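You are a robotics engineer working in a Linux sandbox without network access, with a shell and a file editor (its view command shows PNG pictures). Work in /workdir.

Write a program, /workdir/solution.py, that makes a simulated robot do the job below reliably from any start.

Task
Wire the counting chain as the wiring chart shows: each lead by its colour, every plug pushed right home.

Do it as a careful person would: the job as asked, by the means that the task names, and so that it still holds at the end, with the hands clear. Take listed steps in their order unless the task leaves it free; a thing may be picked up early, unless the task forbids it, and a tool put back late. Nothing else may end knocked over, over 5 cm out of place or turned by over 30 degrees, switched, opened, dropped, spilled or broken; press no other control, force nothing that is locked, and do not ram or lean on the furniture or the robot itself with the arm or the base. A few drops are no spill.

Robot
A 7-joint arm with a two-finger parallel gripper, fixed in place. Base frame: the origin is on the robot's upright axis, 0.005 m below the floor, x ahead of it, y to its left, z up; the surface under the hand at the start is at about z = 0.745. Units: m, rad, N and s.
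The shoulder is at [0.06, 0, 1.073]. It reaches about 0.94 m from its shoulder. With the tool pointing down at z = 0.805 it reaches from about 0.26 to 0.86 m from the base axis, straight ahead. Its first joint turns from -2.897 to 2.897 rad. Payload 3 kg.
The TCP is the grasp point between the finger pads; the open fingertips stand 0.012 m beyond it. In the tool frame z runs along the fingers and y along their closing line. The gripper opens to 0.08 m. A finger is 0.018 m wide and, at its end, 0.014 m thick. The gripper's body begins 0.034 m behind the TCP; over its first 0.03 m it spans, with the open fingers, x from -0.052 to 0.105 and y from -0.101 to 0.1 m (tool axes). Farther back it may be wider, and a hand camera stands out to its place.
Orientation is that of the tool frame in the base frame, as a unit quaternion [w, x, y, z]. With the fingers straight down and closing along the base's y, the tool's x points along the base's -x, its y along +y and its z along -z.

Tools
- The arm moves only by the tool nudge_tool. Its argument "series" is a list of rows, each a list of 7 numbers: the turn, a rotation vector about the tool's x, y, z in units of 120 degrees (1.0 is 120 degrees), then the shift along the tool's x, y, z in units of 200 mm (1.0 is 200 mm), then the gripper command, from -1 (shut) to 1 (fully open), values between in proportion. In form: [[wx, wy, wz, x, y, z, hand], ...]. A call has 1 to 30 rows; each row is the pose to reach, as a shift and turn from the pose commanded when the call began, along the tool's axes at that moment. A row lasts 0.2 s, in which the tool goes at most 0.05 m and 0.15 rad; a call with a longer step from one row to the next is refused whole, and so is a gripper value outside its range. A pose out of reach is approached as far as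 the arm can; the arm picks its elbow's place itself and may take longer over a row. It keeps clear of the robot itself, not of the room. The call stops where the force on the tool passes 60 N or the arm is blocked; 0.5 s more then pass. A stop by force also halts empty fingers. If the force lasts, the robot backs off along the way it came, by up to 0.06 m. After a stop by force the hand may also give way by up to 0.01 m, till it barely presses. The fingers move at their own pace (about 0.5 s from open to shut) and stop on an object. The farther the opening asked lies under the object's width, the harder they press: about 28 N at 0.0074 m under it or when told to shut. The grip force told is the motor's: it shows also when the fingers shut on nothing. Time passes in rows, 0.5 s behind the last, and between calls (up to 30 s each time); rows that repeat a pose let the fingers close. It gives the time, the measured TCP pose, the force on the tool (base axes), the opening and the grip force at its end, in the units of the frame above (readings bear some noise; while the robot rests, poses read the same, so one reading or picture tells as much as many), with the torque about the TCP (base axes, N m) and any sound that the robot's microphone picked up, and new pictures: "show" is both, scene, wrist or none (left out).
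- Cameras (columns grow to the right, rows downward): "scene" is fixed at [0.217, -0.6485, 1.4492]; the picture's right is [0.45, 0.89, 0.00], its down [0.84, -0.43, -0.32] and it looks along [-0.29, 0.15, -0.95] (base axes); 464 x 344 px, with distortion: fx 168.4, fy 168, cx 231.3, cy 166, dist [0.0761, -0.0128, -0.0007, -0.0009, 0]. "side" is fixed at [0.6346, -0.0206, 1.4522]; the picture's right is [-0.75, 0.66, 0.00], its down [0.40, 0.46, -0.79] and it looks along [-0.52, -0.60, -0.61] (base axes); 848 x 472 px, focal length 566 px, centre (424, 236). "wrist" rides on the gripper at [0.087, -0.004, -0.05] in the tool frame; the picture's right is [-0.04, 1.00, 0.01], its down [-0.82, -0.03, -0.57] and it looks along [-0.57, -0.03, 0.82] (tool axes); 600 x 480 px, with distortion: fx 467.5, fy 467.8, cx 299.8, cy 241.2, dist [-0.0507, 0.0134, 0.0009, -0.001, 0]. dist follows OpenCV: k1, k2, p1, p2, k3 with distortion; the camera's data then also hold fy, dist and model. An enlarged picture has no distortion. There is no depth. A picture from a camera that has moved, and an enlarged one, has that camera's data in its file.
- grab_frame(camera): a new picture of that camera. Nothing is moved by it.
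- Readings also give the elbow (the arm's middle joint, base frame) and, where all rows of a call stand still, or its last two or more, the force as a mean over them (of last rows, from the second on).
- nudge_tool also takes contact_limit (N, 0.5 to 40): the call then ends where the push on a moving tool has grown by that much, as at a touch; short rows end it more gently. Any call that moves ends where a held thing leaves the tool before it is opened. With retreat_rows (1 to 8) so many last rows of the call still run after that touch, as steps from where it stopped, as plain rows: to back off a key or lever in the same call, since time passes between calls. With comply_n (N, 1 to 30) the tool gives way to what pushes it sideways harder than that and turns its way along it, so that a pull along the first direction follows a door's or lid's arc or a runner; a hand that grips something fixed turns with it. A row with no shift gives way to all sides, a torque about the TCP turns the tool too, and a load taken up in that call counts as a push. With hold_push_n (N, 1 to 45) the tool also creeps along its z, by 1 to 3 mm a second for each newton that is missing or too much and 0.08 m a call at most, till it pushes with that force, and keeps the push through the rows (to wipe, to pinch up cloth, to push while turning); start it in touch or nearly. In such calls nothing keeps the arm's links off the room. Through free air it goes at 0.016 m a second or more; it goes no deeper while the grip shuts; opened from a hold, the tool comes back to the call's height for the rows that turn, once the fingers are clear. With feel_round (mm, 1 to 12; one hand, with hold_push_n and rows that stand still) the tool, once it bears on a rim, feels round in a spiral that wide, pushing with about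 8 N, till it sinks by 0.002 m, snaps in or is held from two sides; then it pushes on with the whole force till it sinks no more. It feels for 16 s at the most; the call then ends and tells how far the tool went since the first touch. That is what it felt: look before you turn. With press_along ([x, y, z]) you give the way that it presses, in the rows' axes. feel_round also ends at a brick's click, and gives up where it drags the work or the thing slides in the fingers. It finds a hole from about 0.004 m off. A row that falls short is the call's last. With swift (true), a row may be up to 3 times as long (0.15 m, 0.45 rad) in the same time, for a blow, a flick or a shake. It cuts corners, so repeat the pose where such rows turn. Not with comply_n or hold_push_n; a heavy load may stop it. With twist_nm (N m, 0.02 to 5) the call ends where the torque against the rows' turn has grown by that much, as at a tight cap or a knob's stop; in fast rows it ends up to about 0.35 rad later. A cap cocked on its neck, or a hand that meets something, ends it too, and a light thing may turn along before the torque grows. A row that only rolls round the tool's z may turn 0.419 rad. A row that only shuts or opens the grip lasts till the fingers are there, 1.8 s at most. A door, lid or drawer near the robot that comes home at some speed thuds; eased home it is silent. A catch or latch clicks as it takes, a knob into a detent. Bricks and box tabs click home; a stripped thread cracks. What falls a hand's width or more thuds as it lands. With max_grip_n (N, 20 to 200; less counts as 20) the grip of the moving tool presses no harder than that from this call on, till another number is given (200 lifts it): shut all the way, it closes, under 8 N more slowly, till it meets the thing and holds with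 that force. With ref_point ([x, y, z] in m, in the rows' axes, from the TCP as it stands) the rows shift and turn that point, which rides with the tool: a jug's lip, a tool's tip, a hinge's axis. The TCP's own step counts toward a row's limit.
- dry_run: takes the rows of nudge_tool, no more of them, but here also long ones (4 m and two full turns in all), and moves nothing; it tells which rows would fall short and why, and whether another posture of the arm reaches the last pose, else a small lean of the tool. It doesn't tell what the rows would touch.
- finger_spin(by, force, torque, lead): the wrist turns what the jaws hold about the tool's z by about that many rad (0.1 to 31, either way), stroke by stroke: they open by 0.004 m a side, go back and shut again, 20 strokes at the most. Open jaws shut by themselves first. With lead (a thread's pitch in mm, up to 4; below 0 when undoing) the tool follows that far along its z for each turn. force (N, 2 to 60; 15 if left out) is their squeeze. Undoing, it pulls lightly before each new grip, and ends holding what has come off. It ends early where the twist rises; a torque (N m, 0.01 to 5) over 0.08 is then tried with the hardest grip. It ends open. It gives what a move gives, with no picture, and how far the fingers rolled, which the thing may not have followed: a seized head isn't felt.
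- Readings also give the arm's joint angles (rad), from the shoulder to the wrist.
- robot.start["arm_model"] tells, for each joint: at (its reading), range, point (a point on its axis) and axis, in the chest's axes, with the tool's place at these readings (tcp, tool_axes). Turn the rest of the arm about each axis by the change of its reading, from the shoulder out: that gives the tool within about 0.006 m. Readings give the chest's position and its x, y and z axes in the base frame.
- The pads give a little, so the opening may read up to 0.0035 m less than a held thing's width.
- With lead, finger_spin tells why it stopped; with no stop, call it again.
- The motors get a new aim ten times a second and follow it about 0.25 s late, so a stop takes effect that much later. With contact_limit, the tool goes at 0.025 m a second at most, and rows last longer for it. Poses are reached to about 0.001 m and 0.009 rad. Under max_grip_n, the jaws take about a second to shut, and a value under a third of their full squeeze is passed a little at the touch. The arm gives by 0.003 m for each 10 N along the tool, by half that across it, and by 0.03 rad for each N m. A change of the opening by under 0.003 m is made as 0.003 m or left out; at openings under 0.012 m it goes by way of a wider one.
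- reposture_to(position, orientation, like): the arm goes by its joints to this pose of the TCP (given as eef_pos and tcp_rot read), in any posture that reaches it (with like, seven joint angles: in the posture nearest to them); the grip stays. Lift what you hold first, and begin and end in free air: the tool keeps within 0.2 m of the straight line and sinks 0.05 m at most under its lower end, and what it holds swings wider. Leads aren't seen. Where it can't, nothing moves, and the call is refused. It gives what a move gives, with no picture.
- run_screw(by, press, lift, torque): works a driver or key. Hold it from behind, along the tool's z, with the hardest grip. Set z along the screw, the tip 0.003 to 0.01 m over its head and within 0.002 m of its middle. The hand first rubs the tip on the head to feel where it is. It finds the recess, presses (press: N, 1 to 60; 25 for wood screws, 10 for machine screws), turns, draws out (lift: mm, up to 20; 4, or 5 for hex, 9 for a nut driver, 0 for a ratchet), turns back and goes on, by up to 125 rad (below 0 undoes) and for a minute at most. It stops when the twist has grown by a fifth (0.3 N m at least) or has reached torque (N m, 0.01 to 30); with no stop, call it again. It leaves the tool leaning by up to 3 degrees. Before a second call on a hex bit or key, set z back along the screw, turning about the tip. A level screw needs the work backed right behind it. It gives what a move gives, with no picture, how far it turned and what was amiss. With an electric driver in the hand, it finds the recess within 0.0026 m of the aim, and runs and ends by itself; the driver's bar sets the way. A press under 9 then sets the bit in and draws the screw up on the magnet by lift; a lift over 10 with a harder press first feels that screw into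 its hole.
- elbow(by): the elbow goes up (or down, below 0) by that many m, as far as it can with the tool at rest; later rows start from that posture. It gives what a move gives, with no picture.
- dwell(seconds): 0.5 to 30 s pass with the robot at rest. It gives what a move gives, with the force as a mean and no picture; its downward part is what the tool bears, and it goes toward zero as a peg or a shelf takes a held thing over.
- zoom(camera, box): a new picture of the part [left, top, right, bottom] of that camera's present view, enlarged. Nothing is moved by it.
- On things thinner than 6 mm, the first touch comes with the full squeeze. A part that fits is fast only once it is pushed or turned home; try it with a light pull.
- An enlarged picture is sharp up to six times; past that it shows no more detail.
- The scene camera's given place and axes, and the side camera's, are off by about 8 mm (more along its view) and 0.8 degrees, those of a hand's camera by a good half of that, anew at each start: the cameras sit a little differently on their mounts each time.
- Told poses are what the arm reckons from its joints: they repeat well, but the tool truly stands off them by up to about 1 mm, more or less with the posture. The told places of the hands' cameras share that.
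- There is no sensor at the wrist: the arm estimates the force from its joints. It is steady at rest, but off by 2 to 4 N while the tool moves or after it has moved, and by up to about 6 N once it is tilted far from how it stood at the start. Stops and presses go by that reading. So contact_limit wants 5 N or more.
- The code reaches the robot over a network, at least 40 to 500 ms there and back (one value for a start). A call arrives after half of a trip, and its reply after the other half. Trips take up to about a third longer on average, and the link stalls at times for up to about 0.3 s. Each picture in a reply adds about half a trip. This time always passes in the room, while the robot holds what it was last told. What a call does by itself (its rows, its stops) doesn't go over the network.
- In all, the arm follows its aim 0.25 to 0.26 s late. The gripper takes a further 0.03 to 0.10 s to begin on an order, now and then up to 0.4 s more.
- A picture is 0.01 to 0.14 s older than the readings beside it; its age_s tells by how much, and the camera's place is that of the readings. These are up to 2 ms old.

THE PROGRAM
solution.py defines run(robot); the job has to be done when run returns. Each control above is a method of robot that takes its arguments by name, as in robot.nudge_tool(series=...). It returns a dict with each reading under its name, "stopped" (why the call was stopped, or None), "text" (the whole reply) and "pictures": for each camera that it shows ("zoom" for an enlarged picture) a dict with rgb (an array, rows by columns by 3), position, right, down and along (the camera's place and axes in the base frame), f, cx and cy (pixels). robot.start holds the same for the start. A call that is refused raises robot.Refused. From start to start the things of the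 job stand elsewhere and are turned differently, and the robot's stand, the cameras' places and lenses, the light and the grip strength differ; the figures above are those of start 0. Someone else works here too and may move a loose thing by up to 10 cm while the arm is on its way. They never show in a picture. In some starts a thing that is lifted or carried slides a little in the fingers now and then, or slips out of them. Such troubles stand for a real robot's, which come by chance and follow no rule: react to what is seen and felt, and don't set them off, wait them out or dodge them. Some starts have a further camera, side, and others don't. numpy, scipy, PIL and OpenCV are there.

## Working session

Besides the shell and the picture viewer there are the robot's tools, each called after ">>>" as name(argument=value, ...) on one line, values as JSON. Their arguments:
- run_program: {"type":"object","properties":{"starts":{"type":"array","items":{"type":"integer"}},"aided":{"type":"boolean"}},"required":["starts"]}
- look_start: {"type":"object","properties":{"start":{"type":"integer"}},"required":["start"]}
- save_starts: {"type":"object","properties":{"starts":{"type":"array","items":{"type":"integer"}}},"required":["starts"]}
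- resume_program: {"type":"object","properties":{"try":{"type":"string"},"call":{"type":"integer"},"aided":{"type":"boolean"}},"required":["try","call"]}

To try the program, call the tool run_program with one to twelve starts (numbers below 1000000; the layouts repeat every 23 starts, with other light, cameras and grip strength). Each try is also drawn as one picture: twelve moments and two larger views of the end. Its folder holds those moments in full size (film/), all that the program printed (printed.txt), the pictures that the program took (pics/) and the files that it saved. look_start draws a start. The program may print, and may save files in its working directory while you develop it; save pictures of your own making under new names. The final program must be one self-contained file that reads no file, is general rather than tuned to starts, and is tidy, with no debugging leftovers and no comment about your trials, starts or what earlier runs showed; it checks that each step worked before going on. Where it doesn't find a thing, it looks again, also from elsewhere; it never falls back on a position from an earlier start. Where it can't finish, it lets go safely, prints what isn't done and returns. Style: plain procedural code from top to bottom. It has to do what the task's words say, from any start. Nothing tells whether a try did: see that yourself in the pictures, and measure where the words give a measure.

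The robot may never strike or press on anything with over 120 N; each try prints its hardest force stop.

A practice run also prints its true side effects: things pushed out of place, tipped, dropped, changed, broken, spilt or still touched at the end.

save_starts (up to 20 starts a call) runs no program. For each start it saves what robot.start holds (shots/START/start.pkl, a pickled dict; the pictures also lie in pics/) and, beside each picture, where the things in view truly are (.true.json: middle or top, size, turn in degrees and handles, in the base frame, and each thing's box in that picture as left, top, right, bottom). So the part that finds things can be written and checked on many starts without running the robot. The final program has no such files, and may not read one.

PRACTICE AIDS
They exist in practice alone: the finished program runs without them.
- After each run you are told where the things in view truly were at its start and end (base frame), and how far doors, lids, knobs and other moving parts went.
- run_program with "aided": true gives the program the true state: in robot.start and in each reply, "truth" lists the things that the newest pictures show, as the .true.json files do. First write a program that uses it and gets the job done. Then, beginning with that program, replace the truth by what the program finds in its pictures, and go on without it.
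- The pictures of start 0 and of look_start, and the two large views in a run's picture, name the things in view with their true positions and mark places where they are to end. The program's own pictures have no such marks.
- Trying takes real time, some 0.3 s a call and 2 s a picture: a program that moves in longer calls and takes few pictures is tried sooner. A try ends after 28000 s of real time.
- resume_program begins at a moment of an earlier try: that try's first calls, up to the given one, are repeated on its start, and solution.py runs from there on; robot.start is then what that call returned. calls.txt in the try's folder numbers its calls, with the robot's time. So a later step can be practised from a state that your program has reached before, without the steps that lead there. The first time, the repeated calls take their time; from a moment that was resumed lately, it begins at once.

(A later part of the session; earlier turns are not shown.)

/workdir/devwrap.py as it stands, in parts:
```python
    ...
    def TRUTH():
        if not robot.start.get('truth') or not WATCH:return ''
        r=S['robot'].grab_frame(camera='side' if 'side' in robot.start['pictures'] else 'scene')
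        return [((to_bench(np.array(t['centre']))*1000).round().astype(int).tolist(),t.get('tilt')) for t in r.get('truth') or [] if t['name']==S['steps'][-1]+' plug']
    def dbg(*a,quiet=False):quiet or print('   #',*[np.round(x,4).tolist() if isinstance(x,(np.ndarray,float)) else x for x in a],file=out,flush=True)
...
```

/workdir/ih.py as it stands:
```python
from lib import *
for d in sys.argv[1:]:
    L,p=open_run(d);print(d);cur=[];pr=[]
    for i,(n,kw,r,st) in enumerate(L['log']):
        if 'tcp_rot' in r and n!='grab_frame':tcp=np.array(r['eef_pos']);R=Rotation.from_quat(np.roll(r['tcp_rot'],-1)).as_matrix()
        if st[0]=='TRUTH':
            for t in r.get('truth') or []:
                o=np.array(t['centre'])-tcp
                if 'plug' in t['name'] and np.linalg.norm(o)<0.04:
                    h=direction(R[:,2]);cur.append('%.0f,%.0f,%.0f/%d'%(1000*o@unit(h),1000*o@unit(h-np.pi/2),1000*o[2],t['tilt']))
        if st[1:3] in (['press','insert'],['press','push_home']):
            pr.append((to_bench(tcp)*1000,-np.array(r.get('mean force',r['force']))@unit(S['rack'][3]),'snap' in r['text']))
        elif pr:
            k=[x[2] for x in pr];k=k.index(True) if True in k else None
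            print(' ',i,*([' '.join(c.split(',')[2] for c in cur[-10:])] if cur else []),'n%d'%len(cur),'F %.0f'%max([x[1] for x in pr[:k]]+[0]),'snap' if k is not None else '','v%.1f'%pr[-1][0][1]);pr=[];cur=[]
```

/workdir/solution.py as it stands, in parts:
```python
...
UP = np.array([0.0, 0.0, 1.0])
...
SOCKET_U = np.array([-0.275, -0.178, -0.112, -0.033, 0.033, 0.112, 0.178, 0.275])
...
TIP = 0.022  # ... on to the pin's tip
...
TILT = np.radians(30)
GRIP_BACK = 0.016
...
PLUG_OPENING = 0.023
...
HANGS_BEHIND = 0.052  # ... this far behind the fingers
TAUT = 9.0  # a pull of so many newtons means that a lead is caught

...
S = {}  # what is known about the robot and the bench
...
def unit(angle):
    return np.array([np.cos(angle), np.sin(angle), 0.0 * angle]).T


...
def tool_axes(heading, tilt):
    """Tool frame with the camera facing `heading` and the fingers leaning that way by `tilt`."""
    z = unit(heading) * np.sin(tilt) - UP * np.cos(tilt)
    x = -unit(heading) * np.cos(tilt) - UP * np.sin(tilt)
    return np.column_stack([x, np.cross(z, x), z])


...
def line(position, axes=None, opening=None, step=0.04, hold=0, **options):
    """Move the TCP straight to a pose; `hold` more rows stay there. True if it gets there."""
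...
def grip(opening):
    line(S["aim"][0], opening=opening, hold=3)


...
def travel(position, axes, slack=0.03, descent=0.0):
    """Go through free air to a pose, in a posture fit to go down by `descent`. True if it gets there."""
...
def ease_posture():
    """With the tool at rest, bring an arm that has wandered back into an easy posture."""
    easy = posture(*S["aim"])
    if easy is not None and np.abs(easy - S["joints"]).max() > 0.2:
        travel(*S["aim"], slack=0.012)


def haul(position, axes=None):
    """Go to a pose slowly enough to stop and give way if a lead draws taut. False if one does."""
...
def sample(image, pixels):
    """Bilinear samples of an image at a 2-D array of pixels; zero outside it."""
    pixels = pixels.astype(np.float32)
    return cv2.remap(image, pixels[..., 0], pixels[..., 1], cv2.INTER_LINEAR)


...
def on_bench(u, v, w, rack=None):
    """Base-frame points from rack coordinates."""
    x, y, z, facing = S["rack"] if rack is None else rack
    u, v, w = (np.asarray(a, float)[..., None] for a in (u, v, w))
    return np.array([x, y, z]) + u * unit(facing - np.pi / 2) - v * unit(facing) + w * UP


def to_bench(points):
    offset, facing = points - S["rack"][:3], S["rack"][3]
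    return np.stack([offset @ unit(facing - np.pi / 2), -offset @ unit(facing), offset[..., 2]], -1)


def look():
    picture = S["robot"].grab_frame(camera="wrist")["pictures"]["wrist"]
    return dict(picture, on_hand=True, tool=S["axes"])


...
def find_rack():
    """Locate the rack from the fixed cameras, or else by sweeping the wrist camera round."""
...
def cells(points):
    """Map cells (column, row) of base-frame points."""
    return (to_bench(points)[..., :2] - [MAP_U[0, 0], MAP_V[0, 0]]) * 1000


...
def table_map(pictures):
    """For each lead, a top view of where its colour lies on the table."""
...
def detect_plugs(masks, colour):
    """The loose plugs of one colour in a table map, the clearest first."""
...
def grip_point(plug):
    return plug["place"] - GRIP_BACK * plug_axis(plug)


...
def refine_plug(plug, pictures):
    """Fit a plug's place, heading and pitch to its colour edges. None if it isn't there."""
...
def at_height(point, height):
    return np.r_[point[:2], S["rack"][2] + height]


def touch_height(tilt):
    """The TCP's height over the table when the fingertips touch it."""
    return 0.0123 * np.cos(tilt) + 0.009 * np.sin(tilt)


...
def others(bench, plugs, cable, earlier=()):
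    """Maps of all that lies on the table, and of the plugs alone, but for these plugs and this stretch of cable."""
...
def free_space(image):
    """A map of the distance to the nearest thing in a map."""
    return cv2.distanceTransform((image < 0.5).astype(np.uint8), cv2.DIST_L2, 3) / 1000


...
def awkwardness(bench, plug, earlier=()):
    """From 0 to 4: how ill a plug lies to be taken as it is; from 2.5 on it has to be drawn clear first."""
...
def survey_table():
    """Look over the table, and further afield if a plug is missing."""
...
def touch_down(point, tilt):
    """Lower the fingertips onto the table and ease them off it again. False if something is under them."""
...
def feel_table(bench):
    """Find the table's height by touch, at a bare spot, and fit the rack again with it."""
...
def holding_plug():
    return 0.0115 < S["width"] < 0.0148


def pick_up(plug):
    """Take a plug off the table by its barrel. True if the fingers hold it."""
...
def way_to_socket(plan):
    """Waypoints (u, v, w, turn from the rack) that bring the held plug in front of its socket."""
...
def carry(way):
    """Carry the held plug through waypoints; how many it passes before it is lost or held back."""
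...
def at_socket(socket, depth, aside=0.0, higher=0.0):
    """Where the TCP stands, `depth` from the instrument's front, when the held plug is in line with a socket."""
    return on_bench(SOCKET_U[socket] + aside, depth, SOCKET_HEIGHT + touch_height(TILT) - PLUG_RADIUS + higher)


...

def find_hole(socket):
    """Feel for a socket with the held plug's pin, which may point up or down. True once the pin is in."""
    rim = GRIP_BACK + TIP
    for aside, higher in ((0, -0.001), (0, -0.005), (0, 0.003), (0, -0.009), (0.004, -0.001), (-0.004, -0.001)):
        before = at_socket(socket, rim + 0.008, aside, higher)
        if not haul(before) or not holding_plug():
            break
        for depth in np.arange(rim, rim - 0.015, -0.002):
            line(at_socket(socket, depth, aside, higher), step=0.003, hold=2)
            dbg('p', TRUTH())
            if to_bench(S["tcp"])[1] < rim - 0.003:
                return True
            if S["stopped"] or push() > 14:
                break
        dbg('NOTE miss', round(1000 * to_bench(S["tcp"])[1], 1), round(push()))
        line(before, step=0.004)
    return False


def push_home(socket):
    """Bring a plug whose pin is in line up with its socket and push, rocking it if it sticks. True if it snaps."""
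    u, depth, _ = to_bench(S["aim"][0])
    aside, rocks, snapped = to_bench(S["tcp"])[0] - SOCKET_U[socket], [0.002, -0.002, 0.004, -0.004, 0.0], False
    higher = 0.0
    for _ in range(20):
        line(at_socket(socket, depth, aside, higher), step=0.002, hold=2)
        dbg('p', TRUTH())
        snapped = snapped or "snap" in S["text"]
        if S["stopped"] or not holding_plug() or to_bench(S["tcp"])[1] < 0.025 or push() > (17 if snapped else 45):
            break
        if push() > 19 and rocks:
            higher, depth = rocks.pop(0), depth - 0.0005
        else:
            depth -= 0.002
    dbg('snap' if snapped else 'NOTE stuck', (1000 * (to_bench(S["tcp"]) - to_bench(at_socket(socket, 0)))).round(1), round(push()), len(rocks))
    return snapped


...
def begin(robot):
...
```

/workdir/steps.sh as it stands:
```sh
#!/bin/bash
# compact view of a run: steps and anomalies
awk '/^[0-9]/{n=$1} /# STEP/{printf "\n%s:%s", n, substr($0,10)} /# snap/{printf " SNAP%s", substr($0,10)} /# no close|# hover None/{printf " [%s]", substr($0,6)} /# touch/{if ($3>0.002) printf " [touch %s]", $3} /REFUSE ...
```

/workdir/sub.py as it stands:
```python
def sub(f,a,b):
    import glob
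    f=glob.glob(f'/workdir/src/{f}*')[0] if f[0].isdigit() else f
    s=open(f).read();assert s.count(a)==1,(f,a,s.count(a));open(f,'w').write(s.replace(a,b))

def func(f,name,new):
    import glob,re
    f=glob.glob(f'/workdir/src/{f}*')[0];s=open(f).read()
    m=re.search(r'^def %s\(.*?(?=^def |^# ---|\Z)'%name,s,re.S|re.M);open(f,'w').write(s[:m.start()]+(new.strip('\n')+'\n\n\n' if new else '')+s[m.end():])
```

```bash
cd /workdir && grep -n "def press" -A62 runs/012_start0/solution.py; python3 ih.py runs/012_start* runs/011_start* runs/010_start* 2>&1 | cut -c1-160
```

```text
1165:def press(position, rim, firmest):
1166-    """Push a plug on from this position until it snaps home and sits firm: "home", or else "in" if it entered.
1167-
1168-    `rim` is the TCP's depth at which the pin meets the socket; the push stays light until it is past that."""
1169-    u, depth, w = to_bench(position)
1170-    state = None
1171-    for _ in range(14):
1172-        depth -= 0.003
1173-        line(on_bench(u, depth, w), step=0.003, hold=2)
1174-        now, push = to_bench(S["tcp"]), -S["force"] @ unit(S["rack"][3])
1175-        if state is None and now[1] < rim - 0.004:
1176-            u, w, state = now[0], now[2], "in"
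1177-        if "snap" in S["text"]:
1178-            state = "home"
1179-        limit, deepest = (firmest, 0.0285) if state == "in" else (18, 0.0245)
1180-        if S["stopped"] or S["width"] < 0.002 or now[1] < deepest or push > limit:
1181-            break
1182-    return state
1183-
1184-
1185-def insert(socket):
1186-    """Feel the held plug's pin into a socket and push it on: "home", "in", or None if it finds no hole."""
1187-    rim = GRIP_BACK + TIP
1188-    haul(on_bench(SOCKET_U[socket], 0.052, 0.07))
1189-    for offset in ((0, 0), (0, 0.004), (0, -0.004), (0.004, 0), (-0.004, 0), (0, 0.008)):
1190-        before = at_socket(socket, rim + 0.006, offset)
1191-        if not haul(before) or not holding_plug():
1192-            break
1193-        state = press(at_socket(socket, rim, offset), rim, FIRMEST(socket))
1194-        dbg('snap' if state == "home" else 'NOTE miss', state, (1000 * (to_bench(S["tcp"]) - to_bench(at_socket(socket, 0)))).round(1), round(-S["force"] @ unit(S["rack"][3])))
1195-        if state == "home":
1196-            S["offsets"].append(np.median(S["offsets"], axis=0) + to_bench(S["tcp"])[::2]
1197-                                - to_bench(at_socket(socket, 0))[::2])
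1198-        if state is not None:
1199-            return state
1200-        line(before, step=0.004)
1201-    return None
1202-
1203-
1204-def let_go():
1205-    """Take the push off a plug that sits in its socket, and open the fingers."""
1206-    line(S["tcp"], step=0.004)
1207-    grip(PLUG_OPENING + 0.004)
1208-
1209-
1210-def push_on_shoulder(socket):
1211-    """Shut the fingers behind the barrel of a plug in this socket, where they can't slide, and push firmly.
1212-
1213-    False if they find no plug there."""
1214-    haul(at_socket(socket, BEHIND_BARREL))
1215-    grip(0.0)
1216-    dbg('NOTE felt', S["width"])
1217-    if S["width"] > 0.002:
1218-        state = press(S["aim"][0], np.inf, 42)
1219-        dbg('NOTE shoulder', state, round(1000 * to_bench(S["tcp"])[1], 1), round(-S["force"] @ unit(S["rack"][3])), S["width"])
1220-    firm = -S["force"] @ unit(S["rack"][3]) > 15
1221-    let_go()
1222-    return firm
1223-
1224-
1225-def leave_socket():
1226-    haul(S["aim"][0] + 0.03 * UP - 0.01 * unit(S["rack"][3]))
1227-    rise()
runs/012_start0
  101 -8/90 -7/90 -7/90 -8/90 -7/90 -7/90 -7/90 -7/90 -7/90 -7/90 n10 F 15 snap v28.2
  139 -8/90 -8/90 -8/90 -7/90 n4 F 17 snap v30.0
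  192 -9/90 -9/90 -9/90 -8/90 -8/90 -9/90 -9/90 -8/90 -9/90 -9/90 n10 F 12  v32.5
  239 -8/90 -8/90 -8/90 -8/90 n4 F 10 snap v27.6
  294 -9/90 -8/90 -9/90 -9/90 -8/90 -9/90 -8/90 -8/90 -9/90 -8/90 n10 F 15 snap v26.9
  332 -8/90 -8/90 -9/90 -8/90 n4 F 13  v32.2
  399 -8/90 -8/90 -9/90 -9/90 -8/90 -9/90 -8/90 -8/90 -8/90 -7/90 n10 F 13  v33.2
  448 -8/90 -7/90 -8/90 -8/90 n4 F 18 snap v28.4
runs/012_start11
  116 -8/90 -8/90 -9/90 -8/90 -8/91 -8/90 -8/90 -9/90 -8/90 -9/90 n10 F 13 snap v27.8
  162 -8/90 -9/90 -8/90 -8/90 n4 F 19  v31.7
  221 -8/83 -8/83 -7/83 -8/83 -7/83 -7/83 -8/83 -8/83 -8/83 -8/83 n10 F 36 snap v27.2
  340 -8/90 -8/90 -8/90 -8/90 n4 F 12  v32.8
  587 -9/90 -8/90 -8/90 -8/90 -8/90 -8/90 -8/90 -8/90 -8/90 -8/90 n10 F 8  v32.4
  717 -7/80 -8/80 -8/80 -7/80 -7/80 -8/80 -7/80 -7/81 -7/80 -7/80 n18 F 24  v37.3
  723 n0 F 20  v33.0
runs/012_start15
  80 -8/90 -8/90 -8/90 -8/90 -8/90 -8/90 -8/90 -8/90 -7/94 -7/94 n10 F 9 snap v28.1
  115 -8/90 -7/90 -8/90 -9/90 n4 F 8  v33.8
  246 -8/90 -8/90 -8/90 -8/90 n4 F 7  v33.8
  311 -8/90 -9/90 -8/90 -8/90 -8/92 -8/92 -8/92 -7/92 -8/92 -8/92 n10 F 9 snap v27.8
  347 -8/90 -9/90 -8/90 -8/90 n4 F 9  v31.7
  417 -9/90 -8/90 -9/90 -8/93 -8/93 -8/93 -8/93 -8/93 -8/93 -8/93 n10 F 13 snap v27.9
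  454 -9/90 -9/90 -9/90 -9/90 n4 F 8  v31.2
  527 -8/90 -8/90 -8/90 -8/90 -8/90 -8/90 -8/90 -8/90 -8/90 -8/90 n10 F 11  v32.4
runs/012_start22
  74 -9/90 -9/90 -9/90 -8/93 -8/97 -7/101 -6/101 -6/102 -7/101 -7/101 n10 F 19  v38.7
  79 n0 F 22  v37.0
  87 n0 F 21  v27.9
  160 -9/91 -9/91 -8/91 -8/91 -8/91 -8/91 -9/91 -8/91 -8/91 -9/92 n10 F 15 snap v28.5
  197 -8/90 -8/90 -8/90 -9/90 n4 F 13  v34.0
  277 -9/90 -10/90 -10/90 -10/90 -10/90 -9/93 -9/93 -9/93 -10/93 -9/93 n10 F 31  v25.7
  341 -9/90 -9/90 -9/93 -9/97 n4 F 20  v33.6
  513 -8/90 -8/90 -9/90 -11/90 n4 F 20  v32.9
  594 -9/90 -9/90 -9/90 -9/90 -10/90 -9/92 -9/92 -9/92 -9/92 -9/92 n10 F 16 snap v30.0
  632 -8/90 -9/90 -9/90 -9/92 n4 F 12  v33.7
runs/012_start3
  74 -8/90 -8/90 -8/90 -8/90 -8/90 -8/90 -8/90 -9/90 -8/90 -8/90 n10 F 18 snap v27.4
  107 -8/90 -8/90 -7/90 -8/89 n4 F 11  v33.1
  225 -8/90 -7/90 -7/90 -8/90 n4 F 11  v33.2
  338 -8/90 -8/90 -8/90 -8/90 -8/90 -8/90 -9/90 -8/90 -8/90 -7/94 n10 F 16 snap v28.1
  376 -8/90 -8/90 -8/96 -8/96 n4 F 19  v33.4
  550 -8/90 -8/90 -8/90 -8/90 -8/93 -7/92 -7/92 -7/92 -7/92 -7/92 n10 F 9 snap v28.6
  584 -8/90 -8/90 -8/90 -7/93 n4 F 11  v33.6
runs/012_start6
  102 -8/90 -9/90 -8/90 -8/90 -8/94 -7/94 -8/94 -7/94 -7/94 -7/94 n10 F 14  v33.2
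  169 -9/90 -9/90 -8/90 -8/90 -8/90 -8/94 -8/94 -8/93 -8/93 -8/94 n10 F 23  v33.7
  220 -8/90 -8/90 -8/90 -8/90 n4 F 29 snap v27.6
  274 -9/90 -9/90 -9/90 -9/90 -9/90 -9/90 -9/90 -9/90 -9/90 -9/90 n10 F 29 snap v27.9
  309 -7/90 -8/90 -8/90 -8/90 n4 F 14  v33.6
  439 -8/90 -9/90 -8/90 -8/90 n4 F 14  v33.9
  499 -9/90 -8/90 -8/90 -8/90 -7/95 -8/95 -7/95 -8/95 -8/95 -7/95 n10 F 12  v33.5
  559 -8/90 -8/90 -8/90 -7/90 -7/93 -7/93 -7/93 -8/93 -8/93 -7/93 n10 F 12  v33.2
  638 -9/90 -8/90 -8/90 -8/90 -7/93 -8/93 -8/93 -7/93 -7/93 -8/93 n10 F 15  v33.8
  701 -8/90 -8/90 -8/90 -8/90 -8/90 -9/90 -8/90 -8/90 -10/91 -9/91 n10 F 20  v32.3
  753 -7/90 -8/90 -8/90 -8/90 n4 F 24 snap v27.8
runs/012_start7
  114 -7/90 -8/90 -7/90 -7/90 -7/90 -7/90 -7/90 -7/90 -7/90 -7/90 n10 F 17 snap v28.4
  150 -8/90 -8/90 -7/90 -7/90 n4 F 9  v33.7
  228 -6/90 -7/90 -7/90 -7/91 -7/91 -7/91 -7/91 -7/90 -7/91 -7/91 n10 F 16 snap v30.5
  274 -8/90 -8/90 -7/93 -7/93 n4 F 13  v33.1
  374 -7/90 -7/90 -8/90 -8/94 -6/99 -6/99 -6/99 -6/99 -6/99 -5/99 n10 F 13  v33.9
  478 -7/90 -8/90 -7/90 -7/90 -6/95 -6/95 -6/95 -7/95 -6/95 -6/95 n10 F 12  v33.3
  549 -8/90 -8/90 -8/90 -7/94 -6/94 -7/94 -6/94 -7/94 -6/95 -6/94 n10 F 12  v32.7
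  678 -7/82 -7/82 -7/82 -6/84 -6/84 -6/84 -6/84 -6/84 -6/84 -8/81 n18 F 19  v38.1
  683 n0 F 13  v33.8
  746 -8/90 -7/90 -8/90 -6/90 n4 F 16 snap v27.1
runs/012_start9
  84 -8/90 -8/90 -8/90 -8/90 -9/90 -8/90 -8/90 -8/90 -8/90 -8/90 n10 F 17 snap v27.2
  119 -9/90 -9/90 -8/90 -8/90 n4 F 9  v33.4
  203 -8/90 -8/90 -7/90 -7/90 -7/90 -7/90 -6/90 -7/90 -8/90 -8/91 n10 F 17 snap v27.8
  237 -8/90 -8/90 -8/90 -8/90 n4 F 9  v33.6
  301 -8/90 -8/90 -8/90 -7/90 -8/90 -8/90 -7/90 -8/90 -8/90 -8/90 n10 F 12  v32.3
  349 -9/90 -8/90 -8/90 -7/90 n4 F 18 snap v26.6
  405 -8/90 -8/90 -8/90 -8/90 -7/90 -8/90 -7/90 -8/90 -8/90 -8/90 n10 F 12  v31.9
  453 -8/90 -7/90 -8/90 -8/90 n4 F 20 snap v26.9
runs/011_start15
  74 -8/90 -8/90 -8/90 -9/90 -8/92 -8/92 -8/92 -7/92 -7/92 -8/92 n10 F 6 snap v29.9
  123 -8/90 -8/90 -8/90 -8/90 n4 F 9 snap v27.5
  178 -8/90 -9/90 -9/90 -8/90 -8/90 -8/90 -8/90 -9/90 -8/90 -8/90 n10 F 13 snap v26.9
  218 -8/90 -8/90 -8/90 -8/90 n4 F 9 snap v27.2
  273 -8/87 -8/87 -8/87 -7/92 -6/95 -7/95 -7/95 -7/95 -6/98 -7/98 n10 F 19 snap v29.1
  318 -9/90 -9/90 -9/94 -9/93 n4 F 30 snap v17.4
  371 -8/90 -8/90 -9/90 -8/90 -7/95 -7/95 -7/95 -7/95 -7/95 -7/95 n10 F 17 snap v26.8
  425 -8/90 -8/90 -8/90 -8/90 n4 F 14 snap v27.3
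runs/011_start22
  76 -9/90 -9/90 -9/90 -9/90 -9/90 -8/90 -8/90 -8/90 -9/90 -8/90 n10 F 15 snap v27.1
  139 -9/90 -8/90 -9/90 -10/90 n4 F 22 snap v24.0
  195 -8/90 -9/90 -8/90 -8/90 -9/90 -9/90 -9/90 -9/90 -9/90 -8/90 n10 F 30 snap v25.7
  239 -9/90 -8/90 -8/90 -9/90 n4 F 30 snap v23.6
  393 -8/90 -9/90 -9/90 -8/90 -9/90 -8/90 -8/90 -8/90 -9/90 -8/90 n30 F 24  v37.6
  401 n0 F 18 snap v26.9
  442 -9/90 -9/90 -8/90 -9/90 n4 F 12 snap v27.1
runs/011_start3
  70 -9/90 -9/90 -9/90 -8/93 -9/93 -9/92 -8/93 -8/93 -8/93 -8/93 n10 F 17 snap v27.8
  207 -8/90 -8/90 -8/90 -9/90 n4 F 19 snap v28.2
  388 -9/90 -8/90 -9/90 -8/90 -8/90 -7/92 -7/92 -7/92 -8/92 -7/92 n30 F 17 snap v28.6
  428 -8/90 -8/90 -8/90 -8/90 n4 F 11 snap v27.9
  513 -8/90 -9/90 -8/90 -8/90 -8/90 -8/90 -8/90 -8/90 -8/90 -8/90 n10 F 19 snap v28.7
  552 -8/90 -8/90 -8/90 -7/92 n4 F 8 snap v28.5
runs/011_start9
  193 -8/90 -8/90 -8/90 -8/90 -7/91 -8/90 -8/90 -8/90 -8/90 -8/91 n30 F 15 snap v27.6
  230 -7/90 -8/90 -8/90 -8/90 n4 F 14 snap v27.7
  282 -8/90 -8/90 -8/90 -9/90 -8/90 -8/90 -8/90 -8/90 -8/90 -8/90 n10 F 16 snap v27.3
  322 -8/90 -8/90 -8/90 -8/91 n4 F 18 snap v27.8
  373 -7/90 -7/90 -7/90 -7/90 -7/90 -8/90 -7/90 -7/90 -7/90 -7/90 n10 F 18 snap v26.9
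  410 -8/90 -7/90 -8/90 -8/90 n4 F 18 snap v27.6
runs/010_start0
  114 n0 F 9 snap v27.5
  168 n0 F 14 snap v27.1
  201 n0 F 21 snap v27.0
  347 n0 F 20 snap v28.3
  398 n0 F 18 snap v27.6
  452 n0 F 16 snap v28.1
  484 n0 F 15 snap v26.7
  520 n0 F 20  v29.7
  528 n0 F 17 snap v27.8
runs/010_start15
  133 n0 F 10 snap v27.7
  189 n0 F 18 snap v26.8
runs/010_start17
  112 n0 F 10 snap v27.3
  143 n0 F 15 snap v27.2
  194 n0 F 11 snap v27.5
  228 n0 F 11 snap v26.9
  282 n0 F 16 snap v27.9
  356 n0 F 18 snap v27.7
  389 n0 F 8 snap v27.2
  442 n0 F 10 snap v28.8
runs/010_start22
  100 n0 F 18 snap v28.0
  199 n0 F 15 snap v27.5
  255 n0 F 16 snap v27.0
  379 n0 F 17 snap v27.7
  414 n0 F 19 snap v26.3
  447 n0 F 19 snap v28.7
  491 n0 F 17 snap v27.5
  597 n0 F 21  v36.4
  611 n0 F 32 snap v17.0
  797 n0 F 16 snap v27.9
runs/010_start3
  74 n0 F 18 snap v28.2
  295 n0 F 17 snap v30.8
  329 n0 F 7 snap v27.6
  384 n0 F 17 snap v28.8
  436 n0 F 0  v41.4
  441 n0 F 20  v40.4
  446 n0 F 19  v40.3
  450 n0 F 0  v40.6
  460 n0 F 28  v31.2
  626 n0 F 9 snap v28.0
  659 n0 F 25 snap v27.9
  691 n0 F 14 snap v27.9
  724 n0 F 8 snap v27.6
runs/010_start9
  222 n0 F 18 snap v27.2
  277 n0 F 17 snap v26.6
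  311 n0 F 16 snap v28.0
  367 n0 F 17 snap v27.0
  401 n0 F 16 snap v26.6
  436 n0 F 16 snap v26.4
  492 n0 F 16 snap v27.3
```

```bash
cd /workdir && grep -l "feel_round" runs/*/solution.py | head -3; python3 - <<'E'
from sub import *
func('70','push','')
func('70','find_hole','''
def press(socket, push, across=0.0, upward=0.0):
    """Bear on the held plug with about these forces, giving way to any others. True once it has snapped home."""
    facing, snapped = S["rack"][3], False
    frame = np.array([unit(facing), unit(facing - np.pi / 2), UP])
    for count in range(9):
        missing = [push, across, upward] + frame @ (S["force"] - S["unloaded"])
        aside, depth, higher = to_bench(S["tcp"]) - to_bench(at_socket(socket, 0))
        if (count and (np.abs(missing).max() < 3.5 or snapped and missing[0] < push - 15)
                or S["stopped"] or not holding_plug() or depth < 0.023 or np.hypot(aside, higher) > 0.011):
            break
        line(S["aim"][0] + np.clip(GIVE * missing, -0.003, 0.003) @ frame, step=0.006, hold=2)
        dbg('p', TRUTH())
        snapped = snapped or "snap" in S["text"]
    return snapped
''')
func('70','push_home','''
def work_in(socket):
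    """Rock a plug that sticks in its socket, first toward where it would lie level. True once it snaps home."""
    sign = np.sign(at_socket(socket, 0)[2] - S["tcp"][2])
    return any(press(socket, push, across, sign * upward) for push, across, upward in (
        (25, 0, 0), (25, 0, 7), (25, 0, -7), (25, 0, 13), (25, 0, -13), (25, 8, 0), (25, -8, 0), (43, 0, 0)))


def back_off(socket):
    """Draw the held plug straight back from a socket."""
    u, _, w = to_bench(S["tcp"])
    line(S["tcp"], step=0.006)
    line(on_bench(u, GRIP_BACK + TIP + 0.012, w), step=0.003)


def insert(socket):
    """Feel for a socket with the held plug, which may point up or down, and push it in. True once it snaps home."""
    rim, depths = GRIP_BACK + TIP, {}
    untried = [(0, 0.0005), (0, -0.0035), (0, 0.0045), (0, -0.0075), (0.004, 0), (-0.004, 0)]
    while untried:
        offset = untried.pop(0)
        if not haul(at_socket(socket, rim + 0.005, *offset)) or not holding_plug():
            break
        S["unloaded"] = S["force"]
        if press(socket, 19):
            dbg('snap', (1000 * (to_bench(S["tcp"]) - to_bench(at_socket(socket, 0)))).round(1))
            return True
        depths[offset] = to_bench(S["tcp"])[1]
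        rim = max(rim, depths[offset])
        dbg('NOTE at', (1000 * (to_bench(S["tcp"]) - to_bench(at_socket(socket, 0)))).round(1))
        if depths[offset] < rim - 0.003:
            home = work_in(socket)
            dbg('snap' if home else 'NOTE stuck', (1000 * (to_bench(S["tcp"]) - to_bench(at_socket(socket, 0)))).round(1))
            return home
        back_off(socket)
        deepest = min(depths, key=depths.get)
        if depths[deepest] < rim - 0.003:
            untried.insert(0, deepest)
    return False
''')
sub('00','TAUT = 9.0','GIVE = 0.00035  # the arm gives by about so many metres to each newton\nTAUT = 9.0')
E
cat > exp2.py <<'E'


def run(robot):
    begin(robot); find_rack(); bench=survey_table(); feel_table(bench); bench=survey_table()
    space=free_space(sum(bench["masks"].values()))
    plugs=[p for l in bench['leads'] for p in l['plugs'] if awkwardness(bench,p)<1]
    _,socket,v,k=max((min(0.05,float(sample(space,cells(on_bench(SOCKET_U[s],v,0))[None,None])[0,0]))-0.1*np.linalg.norm(p['place']-on_bench(SOCKET_U[s],v,0)),s,v,k) for s in range(8) for v in (0.06,0.08,0.1,0.12,0.14) for k,p in enumerate(plugs))
    plug=plugs[k];S['steps'].append(plug['colour'])
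    if not pick_up(plug):return
    carry(way_to_socket(dict(plug=plug,socket=socket,course=None)))
    sq=tool_axes(S['rack'][3],TILT);spot=on_bench(SOCKET_U[socket],v,0)
    for d,dz,how in [(d,dz,how) for d,dz in ((0,0),(4,0.0007),(8,0.0015),(12,0.0022),(-4,0),(0,0.002)) for how in 'BA']:
        line(at_height(spot,0.05),sq,step=0.015)
        line(at_height(spot,touch_height(TILT)+0.002),step=0.008);grip(0.02)
        line(at_height(spot,0.09),step=0.015)
        line(at_height(spot,0.09),tool_axes(S['rack'][3],0.0));robot.dwell(seconds=0.5)
        pic=look();c=detect_plugs(table_map([pic]),plug['colour'])
        seen=refine_plug(min(c,key=lambda p:np.linalg.norm(p['place']-spot)),[pic]) if c else None
        if seen is None:return
        t=TILT-np.radians(d);g=grip_point(seen)
        line(at_height(g,0.06),tool_axes(seen['heading'],t),opening=PLUG_OPENING)
        touch_down(g,t)
        if dz:line(S['aim'][0]+dz*UP)
        grip(0.0)
        if not holding_plug():return
        line(at_height(g,0.06),step=0.01);line(at_socket(socket,0.052),sq,step=0.012);ease_posture()
        dbg('STEP',how,d,dz,TRUTH())
        if how=='B':insert(socket)
        else:
            line(at_socket(socket,0.040,0,0.0005),step=0.004)
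            line(S['aim'][0],hold=4,hold_push_n=25,feel_round=8,press_along=(S['aim'][1].T@unit(S['rack'][3])).tolist())
            S['aim']=(S['tcp'],S['axes'])
            dbg('snap' if 'heard: snap' in S['text'] else 'NOTE stuck', (1000 * (to_bench(S["tcp"]) - to_bench(at_socket(socket, 0)))).round(1),TRUTH())
            line(S['aim'][0]-0.035*unit(S['rack'][3]),step=0.003)
            travel(at_socket(socket,0.06),sq)
        back_off(socket)
        if not holding_plug():return
E
cat src/*.py exp2.py devwrap.py | sed "s/^        dbg('p', TRUTH())//" > solution.py; python3 -m py_compile solution.py
```

```text
(no output)
```

>>> run_program(starts=[22,15,7,3,6,11], aided=true)

```text
start 22: the program ran to its end; ended at 642 s after 365 calls; force stops 0; side effects: cc yellow lead a is still touched; picture: runs/014_start22/film.png
truly, at the start (base frame, m): red lead middle [0.603, 0.009, 0.739]; red plug middle [0.598, 0.233, 0.743], turned -116.0 degrees; red plug middle [0.614, -0.215, 0.743], turned -5.0 degrees; yellow lead middle [0.631, 0.202, 0.739]; yellow plug middle [0.618, 0.421, 0.743], turned -30.0 degrees; yellow plug middle [0.645, -0.022, 0.743], turned 165.0 degrees; blue lead middle [0.494, 0.03, 0.739]; blue plug middle [0.512, 0.246, 0.743], turned -157.0 degrees; blue plug middle [0.539, -0.182, 0.743], turned 31.0 degrees; green lead middle [0.575, 0.189, 0.739]; green plug middle [0.556, 0.413, 0.743], turned -104.0 degrees; green plug middle [0.594, -0.035, 0.743], turned 0.0 degrees
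truly, at the end (base frame, m): red lead middle [0.603, 0.009, 0.739]; red plug middle [0.598, 0.233, 0.743], turned -179.0 degrees; red plug middle [0.614, -0.215, 0.743], turned -5.0 degrees; yellow lead middle [0.63, 0.293, 0.749]; yellow plug middle [0.732, 0.446, 0.776], turned 170.0 degrees; yellow plug middle [0.635, 0.075, 0.744], turned -174.0 degrees; blue lead middle [0.494, 0.03, 0.739]; blue plug middle [0.512, 0.246, 0.743], turned -157.0 degrees; blue plug middle [0.539, -0.182, 0.743], turned 31.0 degrees; green lead middle [0.575, 0.189, 0.739]; green plug middle [0.556, 0.413, 0.743], turned -104.0 degrees; green plug middle [0.594, -0.035, 0.743], turned 0.0 degrees

start 15: the program ran to its end; ended at 564 s after 373 calls; force stops 0; side effects: cc red lead b is still touched; picture: runs/014_start15/film.png
truly, at the start (base frame, m): red lead middle [0.55, 0.138, 0.736]; red plug middle [0.527, 0.349, 0.738], turned -34.0 degrees; red plug middle [0.596, -0.069, 0.738], turned -24.0 degrees; yellow lead middle [0.665, 0.189, 0.734]; yellow plug middle [0.637, 0.405, 0.738], turned -17.0 degrees; yellow plug middle [0.739, -0.021, 0.738], turned -160.0 degrees; blue lead middle [0.498, 0.286, 0.734]; blue plug middle [0.439, 0.502, 0.738], turned -58.0 degrees; blue plug middle [0.557, 0.069, 0.738], turned -74.0 degrees; green lead middle [0.518, 0.109, 0.735]; green plug middle [0.549, 0.308, 0.738], turned -46.0 degrees; green plug middle [0.508, -0.113, 0.738], turned -177.0 degrees
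truly, at the end (base frame, m): red lead middle [0.599, 0.072, 0.744]; red plug middle [0.526, 0.282, 0.738], turned 12.0 degrees; red plug middle [0.719, -0.081, 0.775], turned -87.0 degrees; yellow lead middle [0.665, 0.189, 0.734]; yellow plug middle [0.637, 0.405, 0.738], turned -17.0 degrees; yellow plug middle [0.739, -0.021, 0.738], turned -160.0 degrees; blue lead middle [0.498, 0.286, 0.734]; blue plug middle [0.439, 0.502, 0.738], turned -165.0 degrees; blue plug middle [0.557, 0.069, 0.738], turned -72.0 degrees; green lead middle [0.52, 0.106, 0.735]; green plug middle [0.577, 0.268, 0.738], turned -168.0 degrees; green plug middle [0.508, -0.113, 0.738], turned 174.0 degrees

start 7: the program ran to its end; ended at 590 s after 404 calls; force stops 0; side effects: cc green lead a is still touched; picture: runs/014_start7/film.png
truly, at the start (base frame, m): red lead middle [0.631, 0.107, 0.748]; red plug middle [0.697, 0.302, 0.752], turned -51.0 degrees; red plug middle [0.686, -0.09, 0.752], turned 3.0 degrees; yellow lead middle [0.723, 0.214, 0.748]; yellow plug middle [0.688, 0.436, 0.752], turned 4.0 degrees; yellow plug middle [0.759, -0.008, 0.752], turned -5.0 degrees; blue lead middle [0.479, 0.054, 0.748]; blue plug middle [0.523, 0.264, 0.752], turned -34.0 degrees; blue plug middle [0.549, -0.146, 0.752], turned -161.0 degrees; green lead middle [0.565, 0.251, 0.748]; green plug middle [0.591, 0.475, 0.752], turned -158.0 degrees; green plug middle [0.54, 0.028, 0.752], turned -14.0 degrees
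truly, at the end (base frame, m): red lead middle [0.631, 0.107, 0.748]; red plug middle [0.697, 0.302, 0.752], turned -51.0 degrees; red plug middle [0.686, -0.09, 0.752], turned 3.0 degrees; yellow lead middle [0.723, 0.214, 0.748]; yellow plug middle [0.688, 0.436, 0.752], turned 4.0 degrees; yellow plug middle [0.759, -0.008, 0.752], turned -5.0 degrees; blue lead middle [0.479, 0.054, 0.748]; blue plug middle [0.523, 0.264, 0.752], turned 152.0 degrees; blue plug middle [0.549, -0.146, 0.752], turned -161.0 degrees; green lead middle [0.577, 0.342, 0.758]; green plug middle [0.713, 0.484, 0.788], turned 178.0 degrees; green plug middle [0.549, 0.129, 0.752], turned -180.0 degrees

start 3: the program ran to its end; ended at 698 s after 394 calls; force stops 0; side effects: cc yellow lead a is still touched; picture: runs/014_start3/film.png
truly, at the start (base frame, m): red lead middle [0.665, 0.011, 0.751]; red plug middle [0.706, 0.232, 0.756], turned 1.0 degrees; red plug middle [0.625, -0.211, 0.756], turned -173.0 degrees; yellow lead middle [0.625, 0.149, 0.752]; yellow plug middle [0.687, 0.32, 0.756], turned -74.0 degrees; yellow plug middle [0.724, -0.03, 0.756], turned -49.0 degrees; blue lead middle [0.514, 0.028, 0.752]; blue plug middle [0.461, 0.242, 0.756], turned 3.0 degrees; blue plug middle [0.493, -0.18, 0.756], turned 161.0 degrees; green lead middle [0.533, 0.136, 0.753]; green plug middle [0.537, 0.343, 0.756], turned -158.0 degrees; green plug middle [0.436, -0.061, 0.756], turned -40.0 degrees
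truly, at the end (base frame, m): red lead middle [0.665, 0.011, 0.751]; red plug middle [0.706, 0.232, 0.756], turned 170.0 degrees; red plug middle [0.625, -0.211, 0.756], turned 170.0 degrees; yellow lead middle [0.658, 0.261, 0.761]; yellow plug middle [0.767, 0.401, 0.791], turned -45.0 degrees; yellow plug middle [0.695, 0.058, 0.756], turned -161.0 degrees; blue lead middle [0.514, 0.028, 0.752]; blue plug middle [0.461, 0.242, 0.756], turned 3.0 degrees; blue plug middle [0.493, -0.18, 0.756], turned 161.0 degrees; green lead middle [0.533, 0.136, 0.753]; green plug middle [0.537, 0.343, 0.756], turned -158.0 degrees; green plug middle [0.436, -0.061, 0.756], turned -40.0 degrees

start 6: the program ran to its end; ended at 751 s after 520 calls; force stops 0; side effects: cc red lead a is still touched; picture: runs/014_start6/film.png
truly, at the start (base frame, m): red lead middle [0.603, 0.163, 0.753]; red plug middle [0.599, 0.382, 0.756], turned -21.0 degrees; red plug middle [0.588, -0.058, 0.756], turned 150.0 degrees; yellow lead middle [0.7, 0.332, 0.752]; yellow plug middle [0.66, 0.547, 0.756], turned -110.0 degrees; yellow plug middle [0.709, 0.108, 0.756], turned -168.0 degrees; blue lead middle [0.567, 0.062, 0.755]; blue plug middle [0.516, 0.279, 0.756], turned -162.0 degrees; blue plug middle [0.638, -0.142, 0.756], turned -6.0 degrees; green lead middle [0.649, 0.268, 0.753]; green plug middle [0.754, 0.464, 0.756], turned -124.0 degrees; green plug middle [0.63, 0.058, 0.756], turned -75.0 degrees
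truly, at the end (base frame, m): red lead middle [0.627, 0.298, 0.763]; red plug middle [0.746, 0.443, 0.792], turned -17.0 degrees; red plug middle [0.588, 0.08, 0.756], turned 171.0 degrees; yellow lead middle [0.7, 0.332, 0.752]; yellow plug middle [0.66, 0.547, 0.756], turned -146.0 degrees; yellow plug middle [0.709, 0.108, 0.756], turned -176.0 degrees; blue lead middle [0.6, 0.076, 0.754]; blue plug middle [0.513, 0.282, 0.756], turned -144.0 degrees; blue plug middle [0.638, -0.141, 0.756], turned 167.0 degrees; green lead middle [0.64, 0.276, 0.753]; green plug middle [0.755, 0.464, 0.756], turned -125.0 degrees; green plug middle [0.617, 0.069, 0.756], turned -161.0 degrees

start 11: the program ran to its end; ended at 583 s after 390 calls; force stops 0; side effects: cc blue lead a is still touched; picture: runs/014_start11/film.png
truly, at the start (base frame, m): red lead middle [0.728, -0.052, 0.751]; red plug middle [0.769, 0.161, 0.756], turned 125.0 degrees; red plug middle [0.777, -0.239, 0.756], turned -59.0 degrees; yellow lead middle [0.756, 0.031, 0.754]; yellow plug middle [0.787, 0.228, 0.756], turned 16.0 degrees; yellow plug middle [0.651, -0.165, 0.756], turned 151.0 degrees; blue lead middle [0.569, -0.026, 0.751]; blue plug middle [0.65, 0.173, 0.756], turned 133.0 degrees; blue plug middle [0.579, -0.242, 0.756], turned -142.0 degrees; green lead middle [0.729, 0.212, 0.754]; green plug middle [0.707, 0.43, 0.756], turned -155.0 degrees; green plug middle [0.792, 0.006, 0.756], turned 9.0 degrees
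truly, at the end (base frame, m): red lead middle [0.728, -0.052, 0.751]; red plug middle [0.769, 0.161, 0.756], turned 125.0 degrees; red plug middle [0.777, -0.239, 0.756], turned -59.0 degrees; yellow lead middle [0.756, 0.031, 0.754]; yellow plug middle [0.787, 0.228, 0.756], turned 16.0 degrees; yellow plug middle [0.651, -0.165, 0.756], turned 151.0 degrees; blue lead middle [0.631, -0.006, 0.76]; blue plug middle [0.789, 0.11, 0.792], turned 1.0 degrees; blue plug middle [0.571, -0.208, 0.756], turned 165.0 degrees; green lead middle [0.729, 0.212, 0.754]; green plug middle [0.707, 0.43, 0.756], turned -155.0 degrees; green plug middle [0.792, 0.006, 0.756], turned 9.0 degrees
```

```bash
cd /workdir; for s in 22 15 7 3 6 11; do echo "== $s"; ./steps.sh runs/014_start$s | sed -E 's/, \(\[-?[0-9]+, [0-9]+, [678]\), 90\)//g; s/\(\[-?[0-9]+, [0-9]+, [678]\], 90\)//g; s/\[[0-9]+ heard: pop\]/pop/g; s/, /,/g' | cut -c1-260; done
```

```text
== 22

68: B 0 0 [([-274,35,44],90),] SNAP [-1.2,28.1,0.6] pop
94: A 0 0 [([-274,34,43],90),] [96 STOP stopped in row 5: it sank and bears again,or is held from two sides; the commanded pose i] SNAP [-1.4,28.0,1.0] [([-276,11,44],89),] pop
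117: B 4 0.0007 [([-274,34,42],94),] [at [-0.7,32.4,1.0]] SNAP [-0.6,28.8,1.8] pop
143: A 4 0.0007 [([-275,35,44],94),] [145 STOP stopped in row 5: it sank and bears again,or is held from two sides; the commanded pose i] SNAP [-1.2,27.8,0.3] [([-276,11,43],92),] pop
166: B 8 0.0015 [([-275,34,44],98),] [at [-1.3,33.8,-2.0]] SNAP [-0.5,29.5,0.9] pop
194: A 8 0.0015 [([-275,34,44],98),] [196 STOP stopped in row 5: it sank and bears again,or is held from two sides; the commanded pose i] [stuck [-1.5,32.3,-0.6] [([-277,15,42],95),]]
217: B 12 0.0022 [([-275,34,46],102),] [at [-0.8,39.5,-0.0]] [at [-1.4,34.8,-5.2]] SNAP [-0.8,27.0,2.3] pop
259: A 12 0.0022 [([-275,33,46],102),] [stuck [-2.6,37.5,6.6] [([-278,21,55],112),]]
281: B -4 0 [([-275,36,42],86),] [at [-1.1,31.3,2.7]] SNAP [-0.9,27.8,2.5] pop
308: A -4 0 [([-274,36,42],86),] [310 STOP stopped in row 5: it sank and bears again,or is held from two sides; the commanded pose i] [stuck [-1.4,29.2,2.6] [([-276,13,45],87),]]
331: B 0 0.002 [([-275,35,41],90),] SNAP [-0.6,28.1,1.9] pop
358: A 0 0.002 [([-274,35,42],90),] [stuck [0.7,30.2,7.4] [([-276,15,46],82),]]
real time 705 cpu 10
== 15

67: B 0 0 [,([275,36,45],89)] SNAP [-0.5,25.5,-0.3] pop
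94: A 0 0 [,([275,37,47],84)] [96 STOP stopped in row 5: it sank and bears again,or is held from two sides; the commanded pose i] SNAP [-1.0,25.0,-1.4] [,([274,10,46],86)] pop
118: B 4 0.0007 [,([275,37,47],87)] SNAP [-0.8,24.4,-1.0] pop
146: A 4 0.0007 [,([274,35,46],92)] [148 STOP stopped in row 5: it sank and bears again,or is held from two sides; the commanded pose i] SNAP [-0.6,26.9,-0.7] [,([274,9,45],91)] pop
169: B 8 0.0015 [,([275,36,46],94)] SNAP [-0.7,25.5,-1.6] pop
197: A 8 0.0015 [,([274,35,46],94)] [199 STOP stopped in row 5: it sank and bears again,or is held from two sides; the commanded pose i] SNAP [-0.6,26.2,-0.7] [,([274,9,45],91)] pop
221: B 12 0.0022 [,([274,35,48],98)] [at [-0.0,38.0,0.1]] [at [-0.5,31.3,-5.9]] SNAP [-0.4,25.4,-0.3] pop
263: A 12 0.0022 [,([275,35,47],98)] [265 STOP stopped in row 5: it sank and bears again,or is held from two sides; the commanded pose i] [stuck [-0.5,29.7,-3.5] [,([274,13,43],95)]]
286: B -4 0 [,([274,37,45],81)] [at [-0.6,28.2,2.0]] SNAP [-0.5,24.7,1.7] pop
314: A -4 0 [,([274,36,44],83)] [316 STOP stopped in row 5: it sank and bears again,or is held from two sides; the commanded pose i] [stuck [-0.9,28.3,1.6] [,([274,12,46],85)]]
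338: B 0 0.002 [,([275,36,43],87)] SNAP [-0.2,26.1,2.6] pop
366: A 0 0.002 [,([275,35,44],86)] [368 STOP stopped in row 5: it sank and bears again,or is held from two sides; the commanded pose i] SNAP [-0.5,26.0,1.2] [,([274,9,45],89)] pop
real time 700 cpu 10
== 7

64: B 0 0 [([-276,34,46],91),] [at [0.3,33.2,0.3]] SNAP [0.4,28.4,0.5] pop
90: A 0 0 [([-275,33,46],90),] [92 STOP stopped in row 5: it sank and bears again,or is held from two sides; the commanded pose i] [stuck [-0.4,29.7,2.0] [([-275,11,47],87),]]
113: B 4 0.0007 [([-276,33,47],94),] [at [0.4,33.3,-1.5]] SNAP [0.6,29.5,-0.9] pop
144: A 4 0.0007 [([-276,33,46],94),] [146 STOP stopped in row 5: it sank and bears again,or is held from two sides; the commanded pose i] SNAP [-0.6,27.7,1.2] [([-275,9,46],90),] pop
167: B 8 0.0015 [([-276,32,48],98),] [at [0.4,34.5,-3.3]] SNAP [0.9,28.2,2.1] pop
210: A 8 0.0015 [([-276,32,47],98),] [212 STOP stopped in row 5: it sank and bears again,or is held from two sides; the commanded pose i] [stuck [-0.6,33.4,-3.1] [([-275,14,44],97),]]
233: B 12 0.0022 [([-276,31,49],102),] [at [-1.9,40.2,-0.7]] [at [0.0,36.7,-6.4]] SNAP [0.4,29.0,2.8] pop
276: A 12 0.0022 [([-276,31,49],102),] [278 STOP stopped in row 5: it sank and bears again,or is held from two sides; the commanded pose i] [stuck [-0.4,34.4,-4.4] [([-275,14,43],100),]]
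298: B -4 0 [([-275,33,45],86),] [at [0.1,32.7,2.8]] [stuck [-0.2,29.9,2.8]]
347: A -4 0 [([-275,34,45],86),] [349 STOP stopped in row 5: it sank and bears again,or is held from two sides; the commanded pose i] [stuck [-0.2,31.4,3.2] [([-275,13,48],84),]]
370: B 0 0.002 [([-275,33,44],90),] [at [0.2,32.5,1.9]] SNAP [0.2,27.7,1.9] pop
397: A 0 0.002 [([-275,33,44],90),] [399 STOP stopped in row 5: it sank and bears again,or is held from two sides; the commanded pose i] [stuck [-0.4,29.9,3.5] [([-275,12,47],87),]]
real time 646 cpu 10
== 3

64: B 0 0 [([-276,35,45],90),] [at [-0.3,31.5,0.2]] SNAP [-0.4,27.1,0.1] pop
91: A 0 0 [([-275,33,44],90),] [93 STOP stopped in row 5: it sank and bears again,or is held from two sides; the commanded pose i] SNAP [-0.8,27.6,0.5] [([-276,10,45],89),] pop
114: B 4 0.0007 [([-275,33,45],94),] [at [-0.2,33.1,-1.2]] SNAP [-0.1,29.2,-1.1] pop
140: A 4 0.0007 [([-275,34,45],94),] [142 STOP stopped in row 5: it sank and bears again,or is held from two sides; the commanded pose i] SNAP [-0.7,27.7,-0.3] [([-276,10,44],92),] pop
163: B 8 0.0015 [([-274,34,45],98),] [at [-0.6,33.8,-3.5]] SNAP [-0.3,27.9,1.8] pop
201: A 8 0.0015 [([-275,33,46],98),] [203 STOP stopped in row 5: it sank and bears again,or is held from two sides; the commanded pose i] [stuck [-1.5,32.9,-2.8] [([-276,14,42],98),]]
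224: B 12 0.0022 [([-275,32,47],102),] [at [-1.4,40.2,0.9]] [at [-0.5,36.8,-5.7]] [stuck [-0.3,34.3,-4.8]]
281: A 12 0.0022 [([-275,33,46],102),] [283 STOP stopped in row 5: it sank and bears again,or is held from two sides; the commanded pose i] [stuck [-1.1,33.8,-4.1] [([-276,15,42],100),]]
303: B -4 0 [([-275,35,44],86),] [at [-0.7,31.8,2.8]] SNAP [0.2,28.6,2.2] pop
337: A -4 0 [([-276,35,43],86),] [339 STOP stopped in row 5: it sank and bears again,or is held from two sides; the commanded pose i] [stuck [-0.9,30.8,3.7] [([-275,14,46],85),]]
360: B 0 0.002 [([-275,33,41],90),] [at [-0.9,32.5,2.8]] SNAP [-0.5,27.8,2.9] pop
387: A 0 0.002 [([-275,34,42],90),] [389 STOP stopped in row 5: it sank and bears again,or is held from two sides; the commanded pose i] SNAP [-0.5,27.5,2.9] [([-276,10,45],90),] pop
real time 726 cpu 10
== 6

65: B 0 0 [([-275,34,45],90),] [at [-0.5,33.0,0.1]] SNAP [-0.2,27.0,0.1] pop
114: A 0 0 [([-275,35,45],90),] [stuck [-0.3,31.4,6.3] [([-275,15,48],80),]]
137: B 4 0.0007 [([-275,34,43],93),] [at [-0.6,35.2,0.4]] [at [-0.7,38.5,-3.2]] [at [-0.5,33.1,0.4]] [stuck [-0.6,22.5,7.8]]
208: A 4 0.0007 [([-275,34,45],94),] [stuck [-1.5,32.7,10.7] [([-276,17,50],75),]]
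231: B 8 0.0015 [([-275,33,45],98),] [at [-0.4,34.7,-2.8]] [stuck [-0.7,30.0,6.9]]
285: A 8 0.0015 [([-275,34,46],98),] [287 STOP stopped in row 5: it sank and bears again,or is held from two sides; the commanded pose i] [stuck [-0.8,34.0,-3.2] [([-275,15,43],96),]]
308: B 12 0.0022 [([-275,33,47],102),] [at [-1.4,39.8,-0.3]] [at [-0.3,36.2,-6.6]] [stuck [0.0,32.5,-4.1]]
365: A 12 0.0022 [([-275,33,47],102),] [367 STOP stopped in row 5: it sank and bears again,or is held from two sides; the commanded pose i] [stuck [-1.0,34.7,-5.5] [([-276,16,42],101),]]
387: B -4 0 [([-275,35,43],86),] [at [-0.3,32.2,2.7]] [stuck [-0.1,30.0,4.8]]
439: A -4 0 [([-275,35,43],86),] [441 STOP stopped in row 5: it sank and bears again,or is held from two sides; the commanded pose i] [stuck [-0.7,31.5,4.4] [([-275,15,47],83),]]
462: B 0 0.002 [([-275,34,43],90),] [at [-0.6,32.9,1.9]] [stuck [-0.2,28.6,7.0]]
513: A 0 0.002 [([-275,35,43],90),] [515 STOP stopped in row 5: it sank and bears again,or is held from two sides; the commanded pose i] [stuck [-0.6,31.9,3.4] [([-275,15,46],88),]]
real time 1021 cpu 10
== 11

64: B 0 0 [([-33,33,45],90),] [at [0.1,32.7,0.1]] SNAP [0.4,28.7,0.5] pop
89: A 0 0 [([-33,33,44],90),] [91 STOP stopped in row 5: it sank and bears again,or is held from two sides; the commanded pose i] [stuck [1.2,31.7,3.3] [([-32,14,46],84),]]
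112: B 4 0.0007 [([-33,34,45],94),] [at [0.4,32.3,-1.4]] SNAP [0.7,28.7,-1.1] pop
141: A 4 0.0007 [([-33,34,45],94),] [143 STOP stopped in row 5: it sank and bears again,or is held from two sides; the commanded pose i] [stuck [0.0,29.8,-0.1] [([-33,12,44],91),]]
164: B 8 0.0015 [([-32,33,46],98),] [at [0.7,34.2,-3.5]] SNAP [0.5,28.8,2.6] pop
199: A 8 0.0015 [([-33,32,46],98),] [201 STOP stopped in row 5: it sank and bears again,or is held from two sides; the commanded pose i] [stuck [0.0,33.1,-3.0] [([-33,14,43],97),]]
222: B 12 0.0022 [([-33,33,47],102),] [at [0.1,39.3,0.4]] [at [0.6,35.6,-6.2]] [stuck [0.8,32.8,-5.1]]
275: A 12 0.0022 [([-33,32,47],102),] [277 STOP stopped in row 5: it sank and bears again,or is held from two sides; the commanded pose i] [stuck [0.8,34.0,-4.4] [([-32,15,42],100),]]
297: B -4 0 [([-33,35,43],86),] [at [0.3,31.7,2.8]] SNAP [0.6,27.3,1.9] pop
332: A -4 0 [([-33,35,43],86),] [334 STOP stopped in row 5: it sank and bears again,or is held from two sides; the commanded pose i] [stuck [-0.0,30.4,3.1] [([-33,13,46],85),]]
355: B 0 0.002 [([-32,34,42],90),] [at [0.3,31.7,1.8]] SNAP [0.6,27.0,2.0] pop
383: A 0 0.002 [([-32,34,42],90),] [385 STOP stopped in row 5: it sank and bears again,or is held from two sides; the commanded pose i] SNAP [0.1,26.7,3.0] [([-32,10,45],88),] pop
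real time 653 cpu 11
```

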